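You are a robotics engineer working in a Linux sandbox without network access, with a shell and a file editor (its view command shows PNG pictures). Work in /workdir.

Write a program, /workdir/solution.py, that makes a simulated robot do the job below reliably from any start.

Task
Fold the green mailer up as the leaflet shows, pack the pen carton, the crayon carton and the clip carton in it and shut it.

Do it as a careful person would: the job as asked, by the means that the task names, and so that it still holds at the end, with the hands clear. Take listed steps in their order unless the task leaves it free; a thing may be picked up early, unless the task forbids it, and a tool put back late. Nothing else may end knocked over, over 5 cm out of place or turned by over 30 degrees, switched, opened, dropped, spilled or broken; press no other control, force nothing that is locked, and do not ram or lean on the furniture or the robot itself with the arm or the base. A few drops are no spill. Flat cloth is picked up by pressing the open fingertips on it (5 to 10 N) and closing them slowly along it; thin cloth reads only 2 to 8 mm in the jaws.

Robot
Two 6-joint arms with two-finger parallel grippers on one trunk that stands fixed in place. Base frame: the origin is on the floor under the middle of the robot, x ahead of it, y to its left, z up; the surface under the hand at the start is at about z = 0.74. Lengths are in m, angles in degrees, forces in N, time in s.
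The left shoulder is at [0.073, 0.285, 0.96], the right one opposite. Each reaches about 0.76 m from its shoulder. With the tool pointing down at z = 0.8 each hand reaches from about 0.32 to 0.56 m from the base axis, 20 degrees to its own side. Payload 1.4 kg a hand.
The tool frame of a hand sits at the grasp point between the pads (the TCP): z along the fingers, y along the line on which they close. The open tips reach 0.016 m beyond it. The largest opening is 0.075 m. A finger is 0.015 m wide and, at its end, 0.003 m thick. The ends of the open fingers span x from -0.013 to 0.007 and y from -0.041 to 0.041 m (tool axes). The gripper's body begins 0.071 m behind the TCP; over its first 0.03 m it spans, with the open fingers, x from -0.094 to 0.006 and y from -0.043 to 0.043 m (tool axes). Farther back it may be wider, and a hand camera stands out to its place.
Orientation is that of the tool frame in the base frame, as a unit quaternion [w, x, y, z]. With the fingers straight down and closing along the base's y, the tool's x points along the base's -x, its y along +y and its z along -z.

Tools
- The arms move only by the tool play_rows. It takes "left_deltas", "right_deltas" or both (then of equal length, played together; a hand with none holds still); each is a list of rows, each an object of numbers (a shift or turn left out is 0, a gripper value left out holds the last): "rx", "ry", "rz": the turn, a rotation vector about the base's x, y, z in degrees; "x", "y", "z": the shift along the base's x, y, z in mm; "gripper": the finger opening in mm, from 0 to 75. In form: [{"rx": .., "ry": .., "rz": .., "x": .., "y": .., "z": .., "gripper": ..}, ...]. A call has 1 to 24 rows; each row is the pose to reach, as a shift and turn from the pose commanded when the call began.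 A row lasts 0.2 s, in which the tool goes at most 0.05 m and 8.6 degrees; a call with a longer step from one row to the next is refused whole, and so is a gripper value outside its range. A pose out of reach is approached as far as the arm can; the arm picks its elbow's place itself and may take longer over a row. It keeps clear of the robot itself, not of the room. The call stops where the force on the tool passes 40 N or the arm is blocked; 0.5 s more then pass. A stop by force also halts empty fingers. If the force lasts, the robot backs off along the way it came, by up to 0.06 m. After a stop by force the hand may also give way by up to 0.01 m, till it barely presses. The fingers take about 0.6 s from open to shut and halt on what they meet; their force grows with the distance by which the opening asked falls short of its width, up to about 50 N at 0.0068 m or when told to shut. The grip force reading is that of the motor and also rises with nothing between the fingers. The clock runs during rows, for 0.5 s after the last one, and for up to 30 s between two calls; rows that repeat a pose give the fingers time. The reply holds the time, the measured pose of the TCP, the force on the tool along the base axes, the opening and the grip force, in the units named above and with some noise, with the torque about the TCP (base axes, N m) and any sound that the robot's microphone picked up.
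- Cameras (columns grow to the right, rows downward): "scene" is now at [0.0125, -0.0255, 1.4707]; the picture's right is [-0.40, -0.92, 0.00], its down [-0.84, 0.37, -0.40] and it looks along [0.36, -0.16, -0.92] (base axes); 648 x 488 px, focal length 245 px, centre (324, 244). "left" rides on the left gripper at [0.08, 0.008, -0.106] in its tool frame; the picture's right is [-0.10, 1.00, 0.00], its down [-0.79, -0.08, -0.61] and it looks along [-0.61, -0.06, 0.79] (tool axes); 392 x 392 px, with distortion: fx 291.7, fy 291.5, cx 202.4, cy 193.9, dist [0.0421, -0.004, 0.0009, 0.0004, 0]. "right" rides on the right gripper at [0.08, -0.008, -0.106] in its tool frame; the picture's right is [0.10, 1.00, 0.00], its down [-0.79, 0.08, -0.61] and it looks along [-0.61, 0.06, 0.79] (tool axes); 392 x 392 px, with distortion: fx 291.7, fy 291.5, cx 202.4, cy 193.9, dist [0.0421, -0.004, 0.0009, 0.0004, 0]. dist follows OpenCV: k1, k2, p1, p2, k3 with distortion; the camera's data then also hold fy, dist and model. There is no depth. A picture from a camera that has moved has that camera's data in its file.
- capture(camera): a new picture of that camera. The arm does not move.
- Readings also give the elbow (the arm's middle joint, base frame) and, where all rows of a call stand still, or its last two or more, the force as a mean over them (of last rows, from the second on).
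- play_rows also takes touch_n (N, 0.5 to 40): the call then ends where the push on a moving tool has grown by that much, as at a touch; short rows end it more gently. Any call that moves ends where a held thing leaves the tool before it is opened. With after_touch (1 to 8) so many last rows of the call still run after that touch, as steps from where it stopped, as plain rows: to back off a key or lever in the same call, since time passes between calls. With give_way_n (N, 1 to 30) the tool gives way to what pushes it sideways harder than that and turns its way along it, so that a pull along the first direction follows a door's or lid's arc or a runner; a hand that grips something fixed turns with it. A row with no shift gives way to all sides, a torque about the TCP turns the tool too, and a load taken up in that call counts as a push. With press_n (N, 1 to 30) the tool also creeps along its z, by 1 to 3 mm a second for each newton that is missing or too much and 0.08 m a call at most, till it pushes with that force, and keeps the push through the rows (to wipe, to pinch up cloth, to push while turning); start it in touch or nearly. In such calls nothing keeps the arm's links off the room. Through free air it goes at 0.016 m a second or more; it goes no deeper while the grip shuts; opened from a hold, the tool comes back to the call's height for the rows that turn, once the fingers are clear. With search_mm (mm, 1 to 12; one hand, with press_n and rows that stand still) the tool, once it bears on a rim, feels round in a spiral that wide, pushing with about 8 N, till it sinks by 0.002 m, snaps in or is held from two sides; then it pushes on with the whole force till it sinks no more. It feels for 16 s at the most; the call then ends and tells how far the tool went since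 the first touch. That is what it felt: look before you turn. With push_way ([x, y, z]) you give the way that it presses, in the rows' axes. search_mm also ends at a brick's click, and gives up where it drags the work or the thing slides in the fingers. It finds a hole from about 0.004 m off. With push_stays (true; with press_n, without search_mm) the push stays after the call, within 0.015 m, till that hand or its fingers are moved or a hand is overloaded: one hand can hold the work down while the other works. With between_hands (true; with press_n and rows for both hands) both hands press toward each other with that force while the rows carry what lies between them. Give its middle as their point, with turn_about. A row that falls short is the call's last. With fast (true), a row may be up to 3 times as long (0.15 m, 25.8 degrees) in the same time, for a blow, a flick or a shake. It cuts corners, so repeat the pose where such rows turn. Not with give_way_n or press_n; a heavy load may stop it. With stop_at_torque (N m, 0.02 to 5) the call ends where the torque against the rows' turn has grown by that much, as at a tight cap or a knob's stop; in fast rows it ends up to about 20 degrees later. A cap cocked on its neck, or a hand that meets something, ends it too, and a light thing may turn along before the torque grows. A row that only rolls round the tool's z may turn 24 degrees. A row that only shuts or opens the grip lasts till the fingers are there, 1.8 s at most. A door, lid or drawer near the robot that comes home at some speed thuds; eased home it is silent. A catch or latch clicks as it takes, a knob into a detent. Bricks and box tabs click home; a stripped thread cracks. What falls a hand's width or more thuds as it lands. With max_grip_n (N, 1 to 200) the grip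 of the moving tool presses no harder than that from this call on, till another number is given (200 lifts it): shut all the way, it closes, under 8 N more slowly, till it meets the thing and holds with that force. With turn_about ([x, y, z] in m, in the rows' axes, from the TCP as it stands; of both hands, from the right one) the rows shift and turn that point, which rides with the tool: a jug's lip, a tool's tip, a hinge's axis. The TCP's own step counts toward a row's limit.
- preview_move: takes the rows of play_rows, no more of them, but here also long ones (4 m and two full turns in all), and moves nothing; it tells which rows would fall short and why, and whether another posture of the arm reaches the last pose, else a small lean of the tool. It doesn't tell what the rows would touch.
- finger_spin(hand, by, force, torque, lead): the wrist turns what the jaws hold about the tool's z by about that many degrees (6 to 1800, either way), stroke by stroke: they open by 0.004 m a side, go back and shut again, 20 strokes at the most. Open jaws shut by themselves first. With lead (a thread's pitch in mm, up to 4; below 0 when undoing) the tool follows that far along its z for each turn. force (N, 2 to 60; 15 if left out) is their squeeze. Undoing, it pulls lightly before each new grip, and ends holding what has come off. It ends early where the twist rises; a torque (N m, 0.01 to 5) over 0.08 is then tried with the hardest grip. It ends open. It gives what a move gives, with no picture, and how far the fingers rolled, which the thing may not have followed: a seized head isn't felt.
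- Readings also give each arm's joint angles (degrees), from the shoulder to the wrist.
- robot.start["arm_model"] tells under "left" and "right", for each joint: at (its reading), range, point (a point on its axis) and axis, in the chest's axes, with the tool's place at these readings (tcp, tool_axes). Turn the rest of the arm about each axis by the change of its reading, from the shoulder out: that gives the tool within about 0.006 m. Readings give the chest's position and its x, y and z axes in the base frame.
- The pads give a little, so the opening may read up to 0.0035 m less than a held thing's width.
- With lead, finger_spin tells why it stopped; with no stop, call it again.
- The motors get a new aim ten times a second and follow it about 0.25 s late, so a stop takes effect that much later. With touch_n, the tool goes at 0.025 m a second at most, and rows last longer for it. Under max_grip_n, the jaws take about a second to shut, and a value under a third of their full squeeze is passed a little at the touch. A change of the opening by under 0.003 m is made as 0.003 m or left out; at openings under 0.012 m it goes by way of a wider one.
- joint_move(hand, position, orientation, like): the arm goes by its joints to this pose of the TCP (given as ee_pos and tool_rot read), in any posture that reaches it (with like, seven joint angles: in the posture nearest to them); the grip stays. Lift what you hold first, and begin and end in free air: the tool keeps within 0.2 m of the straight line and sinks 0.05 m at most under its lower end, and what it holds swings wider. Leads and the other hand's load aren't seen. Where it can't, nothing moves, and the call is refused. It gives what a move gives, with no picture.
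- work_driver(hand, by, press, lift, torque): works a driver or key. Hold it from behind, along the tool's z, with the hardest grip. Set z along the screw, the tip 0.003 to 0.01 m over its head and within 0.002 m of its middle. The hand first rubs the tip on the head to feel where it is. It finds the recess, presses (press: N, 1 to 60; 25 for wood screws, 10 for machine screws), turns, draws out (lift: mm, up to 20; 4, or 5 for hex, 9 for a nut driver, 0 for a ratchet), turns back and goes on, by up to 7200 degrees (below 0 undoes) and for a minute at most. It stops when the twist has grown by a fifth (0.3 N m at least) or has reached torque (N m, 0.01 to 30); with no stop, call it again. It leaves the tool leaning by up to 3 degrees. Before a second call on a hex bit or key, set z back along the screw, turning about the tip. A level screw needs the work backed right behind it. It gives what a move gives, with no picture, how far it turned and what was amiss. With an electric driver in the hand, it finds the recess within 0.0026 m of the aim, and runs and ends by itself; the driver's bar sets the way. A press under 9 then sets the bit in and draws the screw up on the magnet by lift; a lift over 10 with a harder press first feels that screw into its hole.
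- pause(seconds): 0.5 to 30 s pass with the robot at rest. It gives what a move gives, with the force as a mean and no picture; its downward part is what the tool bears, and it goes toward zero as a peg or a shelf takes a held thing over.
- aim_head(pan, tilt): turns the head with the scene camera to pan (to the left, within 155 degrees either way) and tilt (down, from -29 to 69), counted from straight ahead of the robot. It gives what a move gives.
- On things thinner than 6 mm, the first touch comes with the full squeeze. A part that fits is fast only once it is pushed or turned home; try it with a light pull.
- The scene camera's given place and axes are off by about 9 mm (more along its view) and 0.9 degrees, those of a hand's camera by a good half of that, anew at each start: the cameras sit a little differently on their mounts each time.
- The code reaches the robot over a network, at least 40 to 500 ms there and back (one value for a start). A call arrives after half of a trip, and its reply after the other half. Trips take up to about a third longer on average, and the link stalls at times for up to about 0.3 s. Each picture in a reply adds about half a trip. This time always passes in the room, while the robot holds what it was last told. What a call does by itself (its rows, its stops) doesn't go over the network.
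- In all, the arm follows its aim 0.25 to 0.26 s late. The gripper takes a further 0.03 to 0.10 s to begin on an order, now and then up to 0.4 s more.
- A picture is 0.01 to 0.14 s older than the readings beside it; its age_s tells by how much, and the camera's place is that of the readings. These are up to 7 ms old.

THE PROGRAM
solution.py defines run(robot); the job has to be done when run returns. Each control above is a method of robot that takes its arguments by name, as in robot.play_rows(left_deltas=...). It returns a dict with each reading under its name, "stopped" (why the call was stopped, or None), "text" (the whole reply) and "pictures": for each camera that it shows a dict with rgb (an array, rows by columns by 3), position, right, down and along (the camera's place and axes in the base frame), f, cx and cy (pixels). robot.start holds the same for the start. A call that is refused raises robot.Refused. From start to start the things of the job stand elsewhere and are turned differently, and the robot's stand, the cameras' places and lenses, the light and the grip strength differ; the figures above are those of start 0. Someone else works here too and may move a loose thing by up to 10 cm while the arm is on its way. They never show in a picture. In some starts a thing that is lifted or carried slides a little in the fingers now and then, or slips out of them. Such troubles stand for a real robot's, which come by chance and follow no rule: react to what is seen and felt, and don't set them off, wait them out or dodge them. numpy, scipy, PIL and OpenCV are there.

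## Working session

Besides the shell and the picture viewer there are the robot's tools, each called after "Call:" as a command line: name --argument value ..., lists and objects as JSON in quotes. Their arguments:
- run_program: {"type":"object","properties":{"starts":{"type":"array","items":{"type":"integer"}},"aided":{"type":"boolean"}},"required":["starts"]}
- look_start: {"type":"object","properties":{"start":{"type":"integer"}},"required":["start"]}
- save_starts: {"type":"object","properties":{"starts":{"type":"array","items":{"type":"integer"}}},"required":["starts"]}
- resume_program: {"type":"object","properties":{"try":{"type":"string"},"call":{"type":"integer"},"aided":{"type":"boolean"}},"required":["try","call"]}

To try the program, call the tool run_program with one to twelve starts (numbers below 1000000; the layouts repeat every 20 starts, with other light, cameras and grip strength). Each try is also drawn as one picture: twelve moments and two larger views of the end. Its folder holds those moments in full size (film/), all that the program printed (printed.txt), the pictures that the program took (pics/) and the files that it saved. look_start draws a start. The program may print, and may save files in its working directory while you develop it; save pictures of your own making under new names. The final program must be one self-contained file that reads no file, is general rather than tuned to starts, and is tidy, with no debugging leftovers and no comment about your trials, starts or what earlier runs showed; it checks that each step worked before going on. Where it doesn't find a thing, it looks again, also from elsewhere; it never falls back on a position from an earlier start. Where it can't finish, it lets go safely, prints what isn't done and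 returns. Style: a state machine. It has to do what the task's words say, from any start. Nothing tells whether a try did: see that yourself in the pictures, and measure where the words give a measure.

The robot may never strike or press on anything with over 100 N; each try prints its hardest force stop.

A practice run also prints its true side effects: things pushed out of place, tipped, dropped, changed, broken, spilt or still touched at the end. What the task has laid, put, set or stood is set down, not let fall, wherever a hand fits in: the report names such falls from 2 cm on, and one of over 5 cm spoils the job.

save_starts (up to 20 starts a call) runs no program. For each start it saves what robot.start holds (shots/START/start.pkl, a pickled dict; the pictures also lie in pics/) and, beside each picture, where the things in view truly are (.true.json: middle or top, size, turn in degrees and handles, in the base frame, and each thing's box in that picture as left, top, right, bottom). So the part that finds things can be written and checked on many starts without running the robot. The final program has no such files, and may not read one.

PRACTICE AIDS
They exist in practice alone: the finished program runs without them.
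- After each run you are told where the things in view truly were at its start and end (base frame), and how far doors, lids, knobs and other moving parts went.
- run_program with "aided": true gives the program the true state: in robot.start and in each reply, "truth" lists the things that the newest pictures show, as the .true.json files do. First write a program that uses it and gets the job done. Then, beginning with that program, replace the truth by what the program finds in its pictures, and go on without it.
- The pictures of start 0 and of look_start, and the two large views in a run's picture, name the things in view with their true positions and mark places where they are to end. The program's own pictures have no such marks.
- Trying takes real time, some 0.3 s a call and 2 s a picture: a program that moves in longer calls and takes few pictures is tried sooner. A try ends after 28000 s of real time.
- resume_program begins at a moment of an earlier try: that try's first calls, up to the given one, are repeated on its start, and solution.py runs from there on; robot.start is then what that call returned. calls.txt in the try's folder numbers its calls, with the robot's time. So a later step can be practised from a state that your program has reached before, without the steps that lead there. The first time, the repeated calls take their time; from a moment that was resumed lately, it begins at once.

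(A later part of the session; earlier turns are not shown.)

```bash
cd /workdir; cat src/e_steps.py; tail -40 runs/103_start1009/log.txt
```

```text
# ------------------------------------------------------------------- the job

CORNER_TILT = {'front': (90, 0, 52), 'back': (-84, 0, 55)}
SIDE_WALL = 'outer wall', 'wall top', 'inner wall'
LID_SHUT = 82
MOST_VISITS = {'pack': 20, 'recover': 14}
PACKING_YAW = {'left': -90, 'right': 90}


def mirrored(hand, u, out, z):
    """A point `out` mm from the middle line toward this hand's side."""
    return vec(u, SIDE[hand] * out, z)


def lean(hand, yaw, ahead, inward):
    """Tool axes as given for the right hand, mirrored for the left one."""
    return aim(-SIDE[hand] * yaw, ahead, -SIDE[hand] * inward)


def pointing(way, camera_side):
    """Tool axes with the fingers along `way` and the camera toward `camera_side`."""
    z = unit(vec(*way))
    x = unit(vec(*camera_side) - z * (z @ camera_side))
    return np.c_[x, np.cross(z, x), z]


def blend(x, *knots):
    """Linear interpolation between knots (x, value, ...)."""
    knots = np.array(knots, float)
    return vec(*(np.interp(x, knots[:, 0], column) for column in knots.T[1:]))


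def on_wall(hinge, angle, radius, v):
    """A point on a wall that turns about the line u = hinge, and the way it moves there.

    The angle counts from the +u direction upward.
    """
    a = np.radians(angle)
    return vec(hinge + radius * np.cos(a), v, BOARD / 2 + radius * np.sin(a)), vec(-np.sin(a), 0, np.cos(a))


class Job:
    def __init__(self, robot):
        self.robot = robot
        self.sight = Sight(robot.start)
        self.hands = Hands(robot, self.sight)
        self.home, self.locked, self.packed, self.unsure = None, {}, [], ()
        self.visits = Counter()

    def picture(self, camera):
        picture = self.robot.capture(camera=camera)['pictures'][camera]
        return self.sight.view(camera, picture, self.hands.joints(), self.hands.opening(camera) if camera in HANDS else 0)

    def angle(self, hinge):
        return self.sight.angles[hinge]

    def look(self, *guesses, hands=(), spread=8):
        """Find the mailer's pose and creases anew, from the best of these guesses of what has changed."""
        angles = self.sight.angles
        self.sight.expect({name: 0 for name in HINGES if abs(angles[name]) < 4}, 1.5)
        self.sight.expect({name: angles[name] for name in HINGES if abs(angles[name]) >= 4}, 3)
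        self.sight.expect(self.locked, 0.7)
        return self.sight.track([self.picture(camera) for camera in ('scene', *hands)], guesses or [{}], spread)

    def inspect(self, *guesses):
        """Look with the hands clear and with all cameras, if need be from elsewhere too."""
        for goal in (self.aside, self.stood_back):
            self.hands.swing(**{hand: goal(hand) for hand in HANDS})
            if self.look(*guesses, hands=HANDS) > 0.5:
                return
        raise Trouble('the mailer cannot be made out')

    def approach(self, **goals):
        """Swing to these goals, and again if the mailer has been moved meanwhile."""
        for _ in range(3):
            before = self.sight.pose.copy()
            self.hands.swing(**goals)
            self.look()
            if (np.abs(self.sight.pose - before) < (12, 12, 0.1)).all():
                return
        raise Trouble('the mailer does not lie still')

    def require(self, hinge, least):
        if self.angle(hinge) < least:
            raise Trouble(f'the {hinge} stands at only {self.angle(hinge):.0f} degrees')

    def require_card(self, hand, panel):
        if not 1 < self.hands.opening(hand) < 13:
            raise Trouble(f'the {panel} is not between the fingers')

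    def aside(self, hand):
        return self.clear_of_trunk(Goal(mirrored(hand, -40, 260, 170), lean(hand, 70, 0, 30), 75))

    def over_table(self, hand, x, out, z, *tilt):
        """A goal that is given in the base frame, with z over the table."""
        return Goal(self.hands.local(mirrored(hand, x, out, TABLE_Z + z)), self.hands.frame()[1].T @ lean(hand, *tilt), 75)

    def stood_back(self, hand):
        return self.over_table(hand, 270, 430, 200, 70, 0, 10)

    def survey(self):
        self.sight = self.hands.sight = Sight(self.robot.start)
        self.sight.loosen((330, 0, 0))
        for tilt, x in ((62, 270), (52, 220)):
            self.robot.aim_head(pan=0, tilt=tilt)
            self.hands.swing(**{hand: self.over_table(hand, x, 400, 200, 70, 0, 15) for hand in HANDS})
            view = self.picture('scene')
            self.sight.loosen(self.sight.search(view, np.radians(np.arange(-40, 41, 4)))[1])
            if self.sight.fit([view]) > 0.5:
                return
        raise Trouble('the mailer is not to be seen')

    def calibrate(self):
        """Picture the flat blank from many postures, to learn how the arms and cameras are off."""
        stations = [((-20, 190, 150), (0, 0, 15)), ((130, 130, 70), (0, 25, 10)), ((10, 230, 60), (0, 0, 10)),
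                    ((0, 130, 120), (0, 10, 50)), ((30, 150, 90), (-70, 0, 45)), ((-60, 130, 60), (90, 10, 10)),
                    ((0, 150, 70), (80, 10, 30))]
        shots = []
        for place, tilt in stations:
            self.hands.swing(**{hand: self.clear_of_trunk(Goal(mirrored(hand, *place), lean(hand, *tilt), 75))
                                for hand in HANDS})
            shots.append([self.picture(hand) for hand in HANDS])
        for k, hand in enumerate(HANDS):
            self.sight.fit_fingertips(hand, [views[k] for views in shots], self.hands.opening(hand))
        shares = [self.sight.fit(shots[0], (30, 25, 20, 14, 10, 7, 5, 4, 3))] + [self.sight.fit(views) for views in shots[1:]]
        print('shares', np.round(shares, 2) * 100, np.degrees([self.sight.offsets(h) for h in HANDS]).ravel())  # DEV
        before = self.sight.pose.copy()
        self.inspect()
        if np.mean(shares) < 0.6 or np.linalg.norm((self.sight.pose - before)[:2]) > 8:
            raise Trouble('the pictures of the blank do not agree')
        self.home = self.sight.pose.copy()

    def clear_of_trunk(self, goal):
        """The goal, taken at the work place if the blank lies far from it."""
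        x, y, yaw = self.sight.pose
        return Goal(self.hands.local(vec(np.clip(x, 320, 390), np.clip(y, -70, 60), TABLE_Z) + goal.tip),
                    spin(-UP * yaw) @ goal.axes, goal.grip)

    def hold(self, hand, u, out, tilt, force=20, brace=(0, 0), guess=None):
        """Press the mailer down with shut fingers, and see where that has left it."""
        down = Goal(mirrored(hand, u, out, BOARD), lean(hand, *tilt), 0)
        if guess is None:
            self.approach(**{hand: down.shifted(120 * UP)})
        else:
            self.hands.swing(**{hand: down.shifted(120 * UP)})
        self.hands.move(**{hand: down.shifted(8 * UP)})
        self.hands.move(**{hand: [down, down.shifted(0, force=-8 * UP)]}, speed=25)
        self.hands.press(hand, vec(*brace, -force))
        self.look(guess or {})
        print('    held at', self.hands.tip(hand) - down.tip)  # DEV
        if np.linalg.norm(self.hands.tip(hand) - down.tip) > 32:
            raise Trouble('the mailer is not where the hand holds it')

    def unhold(self, hand):
        self.hands.ease(hand)
        self.lift(hand, height=120)
        self.hands.resync(hand)

    def withdraw(self, hand):
        """Let go with this hand, wherever it is: open it, draw it back along its fingers and out to its side."""
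        if self.hands.arms[hand].pressing is not None:
            self.hands.ease(hand)
        tip, axes, opening = self.hands.tip(hand), self.hands.tool(hand)[1], self.hands.opening(hand)
        grip = opening + 22 if opening < 14 else opening + 12
        here, back = Goal(tip, axes, grip), Goal(tip - 120 * axes[:, 2], axes, grip)
        out = Goal(mirrored(hand, np.clip(back.tip[0], -40, 120), 250, max(back.tip[2], 150)), axes, grip)
        if tip[2] < 140 or abs(tip[1]) < 200:
            self.attempt(self.hands.move, speed=25, options={'max_grip_n': 200},
                         **{hand: [here.shifted(0, opening), here.shifted(-4 * axes[:, 2]), here.shifted(-12 * axes[:, 2])]})
            if not self.attempt(self.hands.move, speed=60, **{hand: back}):
                self.attempt(self.lift, hand, height=max(tip[2] + 60, 130))
            self.attempt(self.hands.move, **{hand: out})
        self.attempt(self.hands.resync, hand)

    def attempt(self, step, *args, **how):
        """Whether this step went through."""
        try:
            step(*args, **how)
        except (Trouble, self.robot.Refused):
            return False
        return True

    def let_go(self):
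        """Set down what is carried and free both hands, the one that holds the mailer down last."""
        for hand in sorted(HANDS, key=lambda h: self.hands.arms[h].pressing is not None):
            if self.hands.carrying == hand:
                self.attempt(self.set_down, hand)
            self.withdraw(hand)

    def lift(self, *hands, height=110):
        starts = {hand: self.hands.planned(hand) for hand in hands}
        self.hands.move(**{hand: [start.shifted(rise * UP) for rise in (0, 8, height - start.tip[2])]
                           for hand, start in starts.items()})

    def drag(self, pose, press=4.0, friction=0.45):
        """Slide the blank toward this pose with both hands' fingertips on its floor."""
        spots = {hand: mirrored(hand, np.clip(300 - self.sight.pose[0], -10, 45), 95, BOARD) for hand in HANDS}
        tilt = {hand: lean(hand, 80, 5, 15) for hand in HANDS}
        self.approach(**{h: Goal(spots[h] + 100 * UP, tilt[h], 0) for h in HANDS})
        shift, yaw = self.hands.local(vec(*pose[:2], TABLE_Z)), pose[2] - self.sight.pose[2]
        self.hands.move(**{h: Goal(spots[h] + 8 * UP, tilt[h], 0) for h in HANDS})
        self.hands.move(**{h: [Goal(spots[h], tilt[h], 0), Goal(spots[h], tilt[h], 0, force=-press * UP)]
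                           for h in HANDS}, speed=25)
        ends = {h: spin(UP * yaw) @ (self.hands.tip(h) * (1, 1, 0) + BOARD * UP) + shift for h in HANDS}
        ends = {h: end + 6 * unit((end - self.hands.tip(h)) * (1, 1, 0)) for h, end in ends.items()}
        for _ in range(3):
            misses = {h: (ends[h] - self.hands.tip(h)) * (1, 1, 0) for h in HANDS}
            if max(np.linalg.norm(miss) for miss in misses.values()) < 8:
                break
            self.hands.move(**{h: Goal(ends[h], spin(UP * yaw) @ tilt[h], 0,
                                       force=press * (friction * miss / max(np.linalg.norm(miss), 8) - UP))
                               for h, miss in misses.items()}, speed=80)
            friction += 0.1
        self.lift(*HANDS)
        self.sight.loosen(pose)

    def work_place(self, x, aside=0):
        """A pose for the mailer at this distance, square to the robot and clear of what lies to its right."""
        return vec(x, max(self.home[1], -35) + aside, 0)

    def centre(self, x, overhang):
        """Bring the blank to this distance, square and between the arms, but at most `overhang` nearer than it lay."""
        target = self.work_place(max(x, self.home[0] - overhang))
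        for slack in (1, 1, 1.3, 1.6, 2):
            if (np.abs(self.sight.pose - target) < slack * vec(12, 20, 0.08)).all():
                return
            self.drag(target)
            self.inspect()
        raise Trouble('the blank will not slide')

    def carry(self, hand, grasp, pose):
        """Slide the mailer to this pose with the hand that has it in this grasp."""
        self.sight.loosen(pose)
        self.hands.move(**{hand: grasp}, speed=60, rate=15)

    def push_round(self, hand, flap, goal_at, stops):
        """Push a flap to one angle after the other, and follow the mailer where it yields.

        The other hand braces it; gives the goal at which that hand rests afterwards.
        """
        grasp, frame, angle = self.hands.planned(OTHER[hand]), self.hands.frame(), self.angle(flap)
        for stop in stops:
            if stop > angle + 8:
                goals, rest = [goal_at((angle + stop) / 2), goal_at(stop)], self.hands.renewed(grasp, frame)
                braces = [Goal(rest.tip, spin(-UP * np.cross(goal.tip - rest.tip, goal.force)[2] / 12000) @ rest.axes,
                               0, 0, rest.force - goal.force) for goal in goals]
                self.hands.move(**{hand: goals, OTHER[hand]: braces}, speed=22)
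                self.look({flap: stop}, spread=5)
                print('     tip', self.hands.tip(hand, goals[1].finger) - goal_at(stop).tip)  # DEV
                angle = stop
        return self.hands.renewed(grasp, frame)

    def sweep(self, hand, goal_at, start, end, step=18, most=6.0):
        """Push a flap from angle to angle, following it and pushing harder where it stalls.

        goal_at(angle, extra) is the finger's goal with `extra` newtons more than usual.
        """
        angles = np.arange(start - 30, end + 20, 1.0)
        tips = np.array([goal_at(a, 0).tip for a in angles])
        angle, extra = start, 0.0
        for _ in range(int((end - start) / step) + 7):
            aimed = min(angle + step, end + 2)
            goal = goal_at(aimed, extra)
            self.hands.move(**{hand: goal}, speed=80)
            angle = angles[np.linalg.norm(tips - self.hands.tip(hand, goal.finger), axis=1).argmin()]
            self.note(f'  a{angle:.0f}/{aimed:.0f}+{extra:.1f}', hand, goal.finger, ('scene',))
            if angle > end - 3:
                break
            extra = np.clip(extra + 0.15 * (aimed - angle - 2), -2, most)
        return angle

    def peel(self, hand, edge, inward, length, axes, grip, top=45, push=6.5, lift=2.5):
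        """Lift a flat flap by the friction of a finger that is pushed against its edge."""
        edge, d = vec(*edge, 0), vec(*inward, 0)
        finger = -int(np.sign(axes[:, 1] @ d))

        def go(*steps, **how):
            self.hands.move(**{hand: [Goal(tip, axes, grip, finger, force) for tip, force in steps]}, **how)
            return self.hands.tip(hand, finger)
        free, start = np.zeros(3), edge - 7 * d
        go((start - 3 * d + 40 * UP, free), (start + 8 * UP, free))
        edge[2] = go((start, free), (start, -2 * UP), speed=25)[2]
        self.note('landed', hand, finger)
        go(*[(edge + 2 * d, 0.4 * push * d - 2 * UP)] * 2)
        self.note('slid', hand, finger)
        edge = go(*[(edge + 2 * d, push * d - 2.5 * UP)] * 2)
        self.note('engaged', hand, finger)
        path = []
        for t in np.radians(np.arange(7.5, top + 1, 7.5)):
            out, up = -d * np.cos(t) + UP * np.sin(t), d * np.sin(t) + UP * np.cos(t)
            path.append((edge + length * d + length * out, -push * out + lift * up))
        tip = go(*path)
        self.note('peeled', hand, finger)
        return tip, finger

## survey 0
shares [100. 100. 100. 100.  98.  98.  99.] [ 1.2  0.3 -0.6 -0.9  2.4  0.1  0.4 -1.5  1.9 -2.8  0.9 -4.4]
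  L inspect  @447,-156,-6 d4,-1,0 1.00
## crease walls 29
  L approach  @446,-156,-6 d3,-1,0 0.98
  L inspect  @430,-64,-3 d4,-0,-0 0.95
  L approach  @430,-64,-3 d4,-0,-0 0.92
  L inspect  @423,-42,-2 d5,-1,-1 0.91
  L approach  @423,-42,-2 d5,-1,-1 0.97
  L hold  @427,-44,-2 d4,-1,0 0.97
    held at [-3.8  0.2  0.6]
  L free_wing  @431,-45,-2 d4,-0,0 0.96
    landed  @427,-46,-2 | r [ 193 -161    4] F [ 2  1 -6] g60
    slid  @427,-46,-2 | r [ 191 -151    5] F [ 0  3 -3] g60
    engaged  @427,-46,-2 | r [ 191 -150    5] F [ 0  7 -3] g61
    peeled rlw=38 @427,-45,-2 | r [ 190 -136   45] F [-1  7 -1] g61
  L free_wing rlw=15 @433,-45,-2 d6,0,0 0.93
    under rlw=25 @427,-46,-2 | r [ 171 -110    5] F [2 2 0] g22
  !! 85 {'left hand out of reach, approached as far as the arm can': 'row 1 (row 1: the arm is stretched; short by 0.01 m and 0.0 degrees)'}
  !! 86 {'left hand out of reach, approached as far as the arm can': 'row 1 (row 1: the arm is stretched; short by 0.009 m and 0.0 degrees)'}
  !! 87 {'left hand out of reach, approached as far as the arm can': 'row 1 (row 1: the arm is stretched; short by 0.008 m and 0.0 degrees)'}
  !! 88 {'left hand out of reach, approached as far as the arm can': 'row 1 (row 1: the arm is stretched; short by 0.008 m and 0.0 degrees)'}
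  L hold rlw=21 @428,-43,0 d6,1,0 0.95 tilt1
    held at [4.  3.5 1.9]
    up bw=8 fw=60 lid=3 @393,-44,0 tilt60 | r [  34 -105  206] F [-1  2  1] g22
  L hold bw=15 fw=21 rlw=36 @429,-46,1 d5,0,1 0.73
    held at [-0.5  4.4  1.5]
    up bw=99 rlw=24 @424,-46,1 | r [  27 -116  107] F [-2  5 -2] g20
  !! 113 {'stopped in row 3 (right hand)': 'the held thing left the tool; the commanded pose is now the measured one'}
  L lift_back bw=43 rlw=20 @430,-45,1 d6,1,-0 0.84
      a120/119+0.0 bw=120 lid=-7 @424,-46,1 | r [ 30 -57  61] F [-5  0 -2] g0
      a128/131+-0.4 bw=126 lid=-15 tf=-5 @424,-46,1 | r [ 20 -57  58] F [-7  0 -4] g0
      a137/139+-0.3 bw=135 lid=-28 @424,-46,1 | r [ 13 -59  52] F [-7  0 -5] g0
END 126 
```

```bash
cd /workdir; cat src/f_walls.py src/g_sides.py
```

```text
    # -- front and back wall

    def free_wing(self):
        """Peel the right lid wing up a little, so that a finger can get under it."""
        self.hold('left', 188, 40, (80, 25, 20), 18, (0, -2.5))
        reach = np.linalg.norm((self.hands.local(shoulder('right')) - (194, -160, 0))[:2])
        axes = lean('right', 0, 10 + max(reach - 505, 0) / 4, 10)
        self.hands.swing(right=Goal((190, -165, 80), axes, 60, -1))
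        self.look(hands=['right'])
        for push in (6.5, 8, 5.5):
            if self.angle('right lid wing') > 9:
                break
            tip, finger = self.peel('right', (194, -154.5), (0, 1), 62, axes, 60, push=push)
            self.hands.move(right=[Goal(p, axes, 60, finger) for p in (tip, (194, -162, tip[2]), (190, -165, 80))], speed=80)
            self.look({'right lid wing': 18}, {'right lid wing': 0}, hands=['right'])
        self.require('right lid wing', 9)

    def fork(self, hinge, angle, force=0.0, v=-101, grip=20):
        """The right hand's lower finger under the lid, which is raised about this hinge."""
        p, n = on_wall(hinge, angle, 172 - hinge, v)
        way = blend(angle, (0, 0.15 + max(self.sight.pose[0] - 365, 0) / 200, 0.82, -0.55), (45, 0, 0.87, -0.5))
        return Goal(p + 2 * n, pointing(way, np.cross(n, way)), grip, -1, force * n)

    def scoop(self):
        axes = self.fork(0, 0).axes
        self.hands.swing(right=Goal((178, -190, 60), axes, 36, -1))
        self.hands.move(right=Goal((178, -176, 14), axes, 36, -1))
        self.hands.move(right=Goal((178, -168, np.clip(0.42 * self.angle('right lid wing'), 4.5, 7.5)), axes, 36, -1), speed=25)
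        self.hands.move(right=Goal((172, -103, 8.5), axes, 20, -1), speed=50)
        self.note('under', 'right', -1)

    def crease_front(self):
        """With the front wall held down, lift all the rest, so that the wall stays raised."""
        self.hold('left', -95, 20, (72, 0, 25), 16, guess={'right lid wing': 25})
        self.hands.move(right=[self.fork(-56.5, a, 1.5) for a in (10, 25, 45, 66)])
        self.note('up', 'right', -1, ('scene',))
        self.hands.move(right=[self.fork(-56.5, a) for a in (45, 25, 12)])
        self.unhold('left')
        self.sight.expect({'front wall': 21}, 5)

    def lift_back(self):
        self.hold('left', -25, -55, (85, 20, 22), 19, guess={'back wall': 16, 'lid': 4, 'right lid wing': 32})
        self.hands.move(right=[self.fork(56.5, a, 2 + a / 100) for a in (30, 50, 70, 90, 104)], speed=80)
        self.note('up', 'right', -1, ('scene',))
        self.hands.move(right=[self.fork(56.5, 80), self.fork(56.5, 50, grip=40), self.fork(56.5, 50, v=-190, grip=40)])
        self.look(*({'back wall': a, 'lid': 0, 'right lid wing': 20} for a in (48, 25, 0)), hands=['right'])
        self.require('back wall', 30)

    @staticmethod
    def behind_back(angle, force=0.0, v=-58, radius=68, ahead=0.0):
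        p, n = on_wall(56.5, angle, radius, v)
        way = blend(angle, (40, 0.03, 0.9, -0.4), (90, -0.25, 0.8, -0.52), (130, -0.33, 0.67, -0.67)) + (ahead, 0, 0)
        return Goal(p - 7 * n, pointing(way, np.cross(UP, way)), 0, 0, force * (n + 0.2 * vec(n[2], 0, -n[0])))

    def bend_back(self):
        start, push = self.sight.angles['back wall'], self.behind_back

        def pushing(angle, extra=0.0):
            force = blend(angle, (start, 0), (108, 2.5), (120, 6), (135, 8), (160, 9))[0]
            return push(angle, force + extra, blend(angle, (60, -100), (95, -58))[0])
        self.hands.swing(right=push(start, 0, -205, 85, 0.17))
        self.hands.move(right=[push(start - 14, 0, -170, 72, 0.15), push(start - 14, 0, -100)], speed=80)
        self.hands.move(right=[pushing(a) for a in (62, 78, 95, 108)])
        self.sweep('right', pushing, 108, 138, step=11)
        self.hands.move(right=[push(125), push(100), push(72), push(60, 0, -180, 80, 0.2)])
        self.unhold('left')
        self.inspect({'back wall': 70, 'lid': -14}, {'back wall': 50, 'lid': 0})
        self.require('back wall', 50)

    def flatten_front(self):
        """Push the front wall up by its edge and over onto the floor, so that it stays upright."""
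        self.hold('left', 33, 6, (80, -2, 32), 18, (-3, 0))
        start = self.sight.angles['front wall']
        depth = min(73 * np.sin(np.radians(start)) - 4, 16)

        def push(angle, extra=None, back=0, up=0):
            p, n = on_wall(-56.5, 180 - angle, 73, -66)
            n, out = -n, unit(p - vec(-56.5, -66, BOARD / 2))
            axes = lean('right', 90, *blend(angle, (20, 18, 18), (45, 25, 22), (100, 28, 25), (140, 18, 22)))
            way = axes[:, 2] if axes[:, 2] @ n < 0 else -out
            normal, inward, deep = blend(angle, (20, 2.5, 2.5, depth), (36, 2.5, 3.5, depth), (50, 3.6, 2.5, depth),
                                         (70, 4, 0, 16), (100, 4.5, -0.5, 16), (135, 7, -1.2, 16), (150, 10, -1.5, 16))
            normal *= np.clip((angle - start) / 15, 0, 1)
            force = 0 * n if extra is None else (normal + extra) * n - inward * out
            return Goal(p - 1.5 * n + deep * way - vec(back, 0, -up), axes, blend(angle, (45, 50), (90, 34))[0], 1, force)
        self.hands.swing(right=push(start, back=10, up=50))
        self.hands.move(right=push(start, back=10), speed=60)
        self.hands.move(right=[push(start), push(start, 0)], speed=50)
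        self.note('engaged', 'right', 1)
        self.hands.move(right=[push(a, 0) for a in np.linspace(start, max(80, start + 5), 8)[1:]])
        self.note('up', 'right', 1, ('scene',))
        self.look({'front wall': 67}, spread=4)
        self.hands.move(right=[push(a, 0) for a in (95, 110, 125)], speed=80)
        self.look({'front wall': 122}, {'front wall': start + 10})
        self.require('front wall', 95)
        self.hands.move(right=[push(a, 0) for a in (135, 146)], speed=80)
        self.note('over', 'right', 1, ('scene',))
        self.hands.press('right', vec(6, 0, -19))
        self.note('flat', 'right', 1, ('scene',))
        self.hands.ease('right')
        self.note('eased', 'right', 1, ('scene',))
        self.hands.move(right=[push(120, -4), push(100, -4), push(88)], speed=80)
        self.hands.move(right=push(75, back=10), speed=25)
        self.hands.move(right=push(75, back=15, up=70))
        self.hands.resync('right')
        self.unhold('left')
        self.inspect(*({'front wall': wall, 'left front ear': ears, 'right front ear': ears}
                       for wall, ears in ((82, -33), (76, -8), (50, 0))))

    # -- ears and side walls

    @staticmethod
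    def on_front(angle, grip, down=0.0, off=0.0):
        """The left hand's near pad on the front wall's outer face, from above."""
        p, n = on_wall(-56.5, 180 - angle, 46, 63)
        return Goal(p + (1.5 + off) * n, turn(0, angle - 90, 0) @ lean('left', 90, 0, 26), grip, -1, -down * UP)

    def grip_front(self):
        stand = self.angle('front wall')
        astride = self.on_front(stand, 44, off=18)
        self.approach(left=astride.shifted(-70 * astride.axes[:, 2]))
        self.hands.move(left=astride, speed=60)
        self.hands.move(left=[self.on_front(stand, 12, off=4), self.on_front(stand, 0, 4)], speed=25)
        self.carry('left', self.on_front(83, 0), self.work_place(376, 5))
        self.hands.move(left=self.on_front(83, 0, 10))
        self.note('gripped', 'left', -1, ('scene',))
        self.require_card('left', 'front wall')
        self.look({'front wall': 83}, spread=3)

    def leave_front(self):
        clear = self.on_front(83, 30, off=12)
        clear.tip -= 60 * clear.axes[:, 2]
        self.hands.move(left=[self.on_front(83, 0), self.on_front(83, 30, off=12), clear], speed=60)

    @staticmethod
    def on_corner(hand, wall, angle, grip, force=(0, 0, 0), out=80, off=0.0):
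        """The fingers, from the side, astride of an end wall; the outer pad is `off` mm from it."""
        ahead = AHEAD[wall]
        p, n = on_wall(56.5, angle, 50, SIDE[hand] * out)
        p = (p - (1.5 + off) * n) * (ahead, 1, 0) + 51 * UP
        axes = turn(0, ahead * min(90 - angle, 12), 0) @ lean(hand, *CORNER_TILT[wall])
        return Goal(p, axes, grip, -SIDE[hand], force)

    def grip_back(self):
        """Take the back wall by its left end, and stand it upright."""
        stand = self.sight.angles['back wall']
        outside = self.on_corner('left', 'back', stand, 60, out=190, off=30)
        self.hands.swing(left=[self.aside('left'), outside.shifted(vec(-20, 20, 70)), outside])
        self.hands.move(left=self.on_corner('left', 'back', stand, 60, out=84, off=30), speed=80)
        self.hands.move(left=[self.on_corner('left', 'back', 76, 24, out=84, off=3),
                              self.on_corner('left', 'back', 81, 0, -3 * UP, 84)], speed=40)
        self.hands.move(left=self.on_corner('left', 'back', 81, 0, -10 * UP, 84))
        self.note('gripped', 'left', -1, ('scene',))
        self.require_card('left', 'back wall')

    def pinch_ear(self, hand, wall):
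        """Push an ear round the corner and pinch it flat onto its wall."""
        ahead, ear = AHEAD[wall], f'{hand} {wall} ear'
        start, stand = self.angle(ear), min(self.angle(f'{wall} wall'), 84)

        def push(angle, force=0.0, off=0.0, radius=34):
            spot = mirrored(hand, ahead * blend(angle, (0, 103), (45, 99), (110, 97), (145, 100))[0], 100 + radius, -3 - off)
            p, R = ride(ear, {f'{wall} wall': stand, ear: angle}, spot, np.eye(3))
            axes = self.on_corner(hand, wall, 90, 0).axes
            return Goal(p, axes, blend(angle, (20, 0), (75, 64), (110, 64), (145, 56))[0], SIDE[hand], force * R[:, 2])
        behind = push(start, off=25)
        if start < 15:
            behind = push(start)
            behind.tip[0] = ahead * (max(ahead * push(start, radius=r).tip[0] for r in (0, 51)) + 27)
        self.hands.swing(**{hand: [behind.shifted(mirrored(hand, 0, 45, z)) for z in (80, 30)]})
        self.hands.move(**{hand: behind}, speed=80)
        grasp = self.push_round(hand, ear, lambda a: push(a, blend(a, (0, 1.5), (60, 2.6))[0]), (25, 50, 75, 108, 145))
        self.hands.move(**{hand: [self.on_corner(hand, wall, 83, 24, mirrored(hand, 0, -2, 0), 76),
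                                  self.on_corner(hand, wall, 83, 4)], OTHER[hand]: [grasp] * 2}, speed=30)
        self.hands.move(**{hand: [self.on_corner(hand, wall, 83, 0, -8 * UP)] * 2})
        self.note('pinched', hand, 0, ('scene',))

    def fold_ear(self, hand, wall):
        """Fold an ear and keep it pinched, while the other hand holds the mailer."""
        ear = f'{hand} {wall} ear'
        for _ in range(3):
            self.pinch_ear(hand, wall)
            if 3.3 < self.hands.opening(hand) < 9:
                self.look({ear: 172, f'{wall} wall': 84}, spread=3)
                return
            self.leave_corner(hand, wall)
            self.look(*({ear: angle} for angle in (0, 35, 70, 100)), hands=[hand])
        raise Trouble(f'the {ear} will not come between the fingers')

    def leave_corner(self, hand, wall, stand=83):
        """Draw the hand out sideways, the outer finger keeping the wall at this angle to the last."""
        self.hands.move(**{hand: [self.on_corner(hand, wall, stand, 0), self.on_corner(hand, wall, stand, 12),
                                  self.on_corner(hand, wall, stand, 34, out=86)]}, speed=25)
        self.hands.move(**{hand: self.on_corner(hand, wall, stand, 44, out=112)}, speed=25)
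        self.hands.move(**{hand: self.on_corner(hand, wall, stand, 44, out=150)})
        self.sight.expect({f'{hand} {wall} ear': 100}, 4)

    def leave_back(self):
        self.hands.move(left=[self.on_corner('left', 'back', 81, 0, out=84), self.on_corner('left', 'back', 81, 30, out=84, off=13),
                              self.on_corner('left', 'back', 81, 30, out=185, off=13)], speed=80)

    @staticmethod
    def on_side(hand, outer, total, radius, tilt, grip, force=0.0, drag=0.0):
        """The inner finger on an inner wall, which is folded over its outer wall by `total`."""
        top = np.clip(total - 35, total * 0.4, 95)
        angles = {f'{hand} outer wall': outer, f'{hand} wall top': top, f'{hand} inner wall': total - top}
        p, R = ride(f'{hand} inner wall', angles, mirrored(hand, -3, 183 + radius, 0), np.eye(3))
        return Goal(p, lean(hand, 0, blend(tilt, (30, 32), (48, 24))[0], tilt), grip, -SIDE[hand], force * R[:, 2] + drag * SIDE[hand] * R[:, 1])

    def raise_side(self, hand, grasp, pivot):
        """While the other hand rocks the mailer about the line `pivot` mm from its middle, get under a side flap."""
        holder, axes = OTHER[hand], lean(hand, 0, 24, 48)
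        R, on_table = turn(4.5 * SIDE[hand], 0, 0), mirrored(holder, 0, pivot, 0)
        rocked = Goal(on_table + R @ (grasp.tip - on_table) + 2 * UP, R @ grasp.axes, grasp.grip, grasp.finger)
        self.hands.swing(**{hand: Goal(mirrored(hand, -8, 280, 70), axes, 0)})
        self.hands.move(**{hand: Goal(mirrored(hand, -8, 270, 14), axes, 0), holder: rocked}, speed=80)
        self.note('rocked', hand, 0, ('scene',))
        self.hands.move(**{hand: [Goal(mirrored(hand, -8, out, 9), axes, 0) for out in (262, 232)]}, speed=60)
        self.hands.move(**{hand: self.on_side(hand, 12, 0, 52, 48, 0, 0.7), holder: grasp}, speed=40)
        self.note('under', hand, 0, ('scene',))
        self.hands.move(**{hand: [self.on_side(hand, *step) for step in (
            (30, 0, 48, 48, 0, 1.2), (55, 0, 42, 48, 0, 1.3), (78, 0, 40, 48, 0, 1.3), (90, 15, 38, 48, 25, 1.7))]}, speed=80)
        self.note('up', hand, 0, ('scene',))

    def look_at_side(self, hand, guess):
        self.look(*({f'{hand} outer wall': outer, f'{hand} wall top': 7, f'{hand} inner wall': 6, **guess} for outer in (90, 0)), spread=5)
        self.require(f'{hand} outer wall', 75)

    def fold_side(self, hand):
        """Roll the inner wall over the ears and pinch it home."""
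        self.hands.move(**{hand: [self.on_side(hand, 90, 50, 38, 48, 55, 1.8),
                                  self.on_side(hand, 90, 75, 40, 42, 62, 2, 0.5)]}, speed=80)
        self.look({f'{hand} outer wall': 90, f'{hand} wall top': 68, f'{hand} inner wall': 10}, spread=5)
        for step in ((95, 45, 24, 58, 2.2, 1), (115, 52, 8, 57, 2, 1.2), (140, 58, 0, 48, 2, 1.2),
                     (160, 61, 0, 32, 1.5, 1), (172, 62, 0, 18, 1, 1), (180, 62, 0, 0)):
            self.hands.move(**{hand: self.on_side(hand, 90, *step)}, speed=60)
            self.note(str(step[0]), hand, -SIDE[hand], ('scene',))

    @staticmethod
    def on_rim(hand, u=-4, z=15, ahead=32, grip=0, down=0.0):
        """The fingers astride of a finished side wall."""
        return Goal(mirrored(hand, u, 100, z), lean(hand, 0, ahead, 0), grip, 0, -down * UP)

    def grip_rim(self, hand):
        self.approach(**{hand: self.on_rim(hand, -50, 110, 32, 36)})
        self.hands.move(**{hand: self.on_rim(hand, 0, 24, 32, 36)}, speed=60)
        self.hands.move(**{hand: [self.on_rim(hand, 0, 24, 32, grip) for grip in (24, 12, 0, 0, 0)]})
        self.require_card(hand, f'{hand} wall')

    def latch(self, hand):
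        """Ease the pinch and work the inner wall down till its tabs click into their slots, then press its top level."""
        for grip, squeeze in ((0, 4), (9.5, 30), (8.5, 30), (10.3, 30), (0, 9), (9, 30), (7.5, 30)):
            if 'click' in ' '.join(self.hands.sounds):
                break
            if squeeze > 4:
                self.hands.move(**{hand: [self.on_rim(hand, grip=14, down=3)] * 2})
            self.hands.move(**{hand: [self.on_rim(hand, grip=grip, down=5)] * 4}, options={'max_grip_n': squeeze})
            self.hands.move(**{hand: [self.on_rim(hand, u, 13, ahead, grip, 8) for u, ahead in ((8, 38), (-10, 28), (-4, 32))]},
                            speed=40, rate=15)
            self.note('wiggled', hand, 0, ('scene',))
        if 'click' not in ' '.join(self.hands.sounds):
            raise Trouble(f'the tabs of the {hand} wall have not clicked')
        self.locked.update({f'{hand} {name}': 90 for name in (*SIDE_WALL, 'front ear', 'back ear')})
        self.locked.update({'front wall': 89.5, 'back wall': 90})
        self.hands.move(**{hand: [self.on_rim(hand, 0, 26, 32, 16), self.on_rim(hand, 26, 32, 40, 16)]}, speed=60)
        self.hands.move(**{hand: self.on_rim(hand, 26, 14, 40, 16, 9)}, speed=25)
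        self.note('seated', hand, 0, ('scene',))
        self.hands.move(**{hand: [self.on_rim(hand, 22, 28, 38, 16), self.on_rim(hand, 0, 24, 32, 16)] + [self.on_rim(hand, 0, 24, 32)] * 3},
                        speed=40, options={'max_grip_n': 200})
        self.hands.sounds.clear()
```

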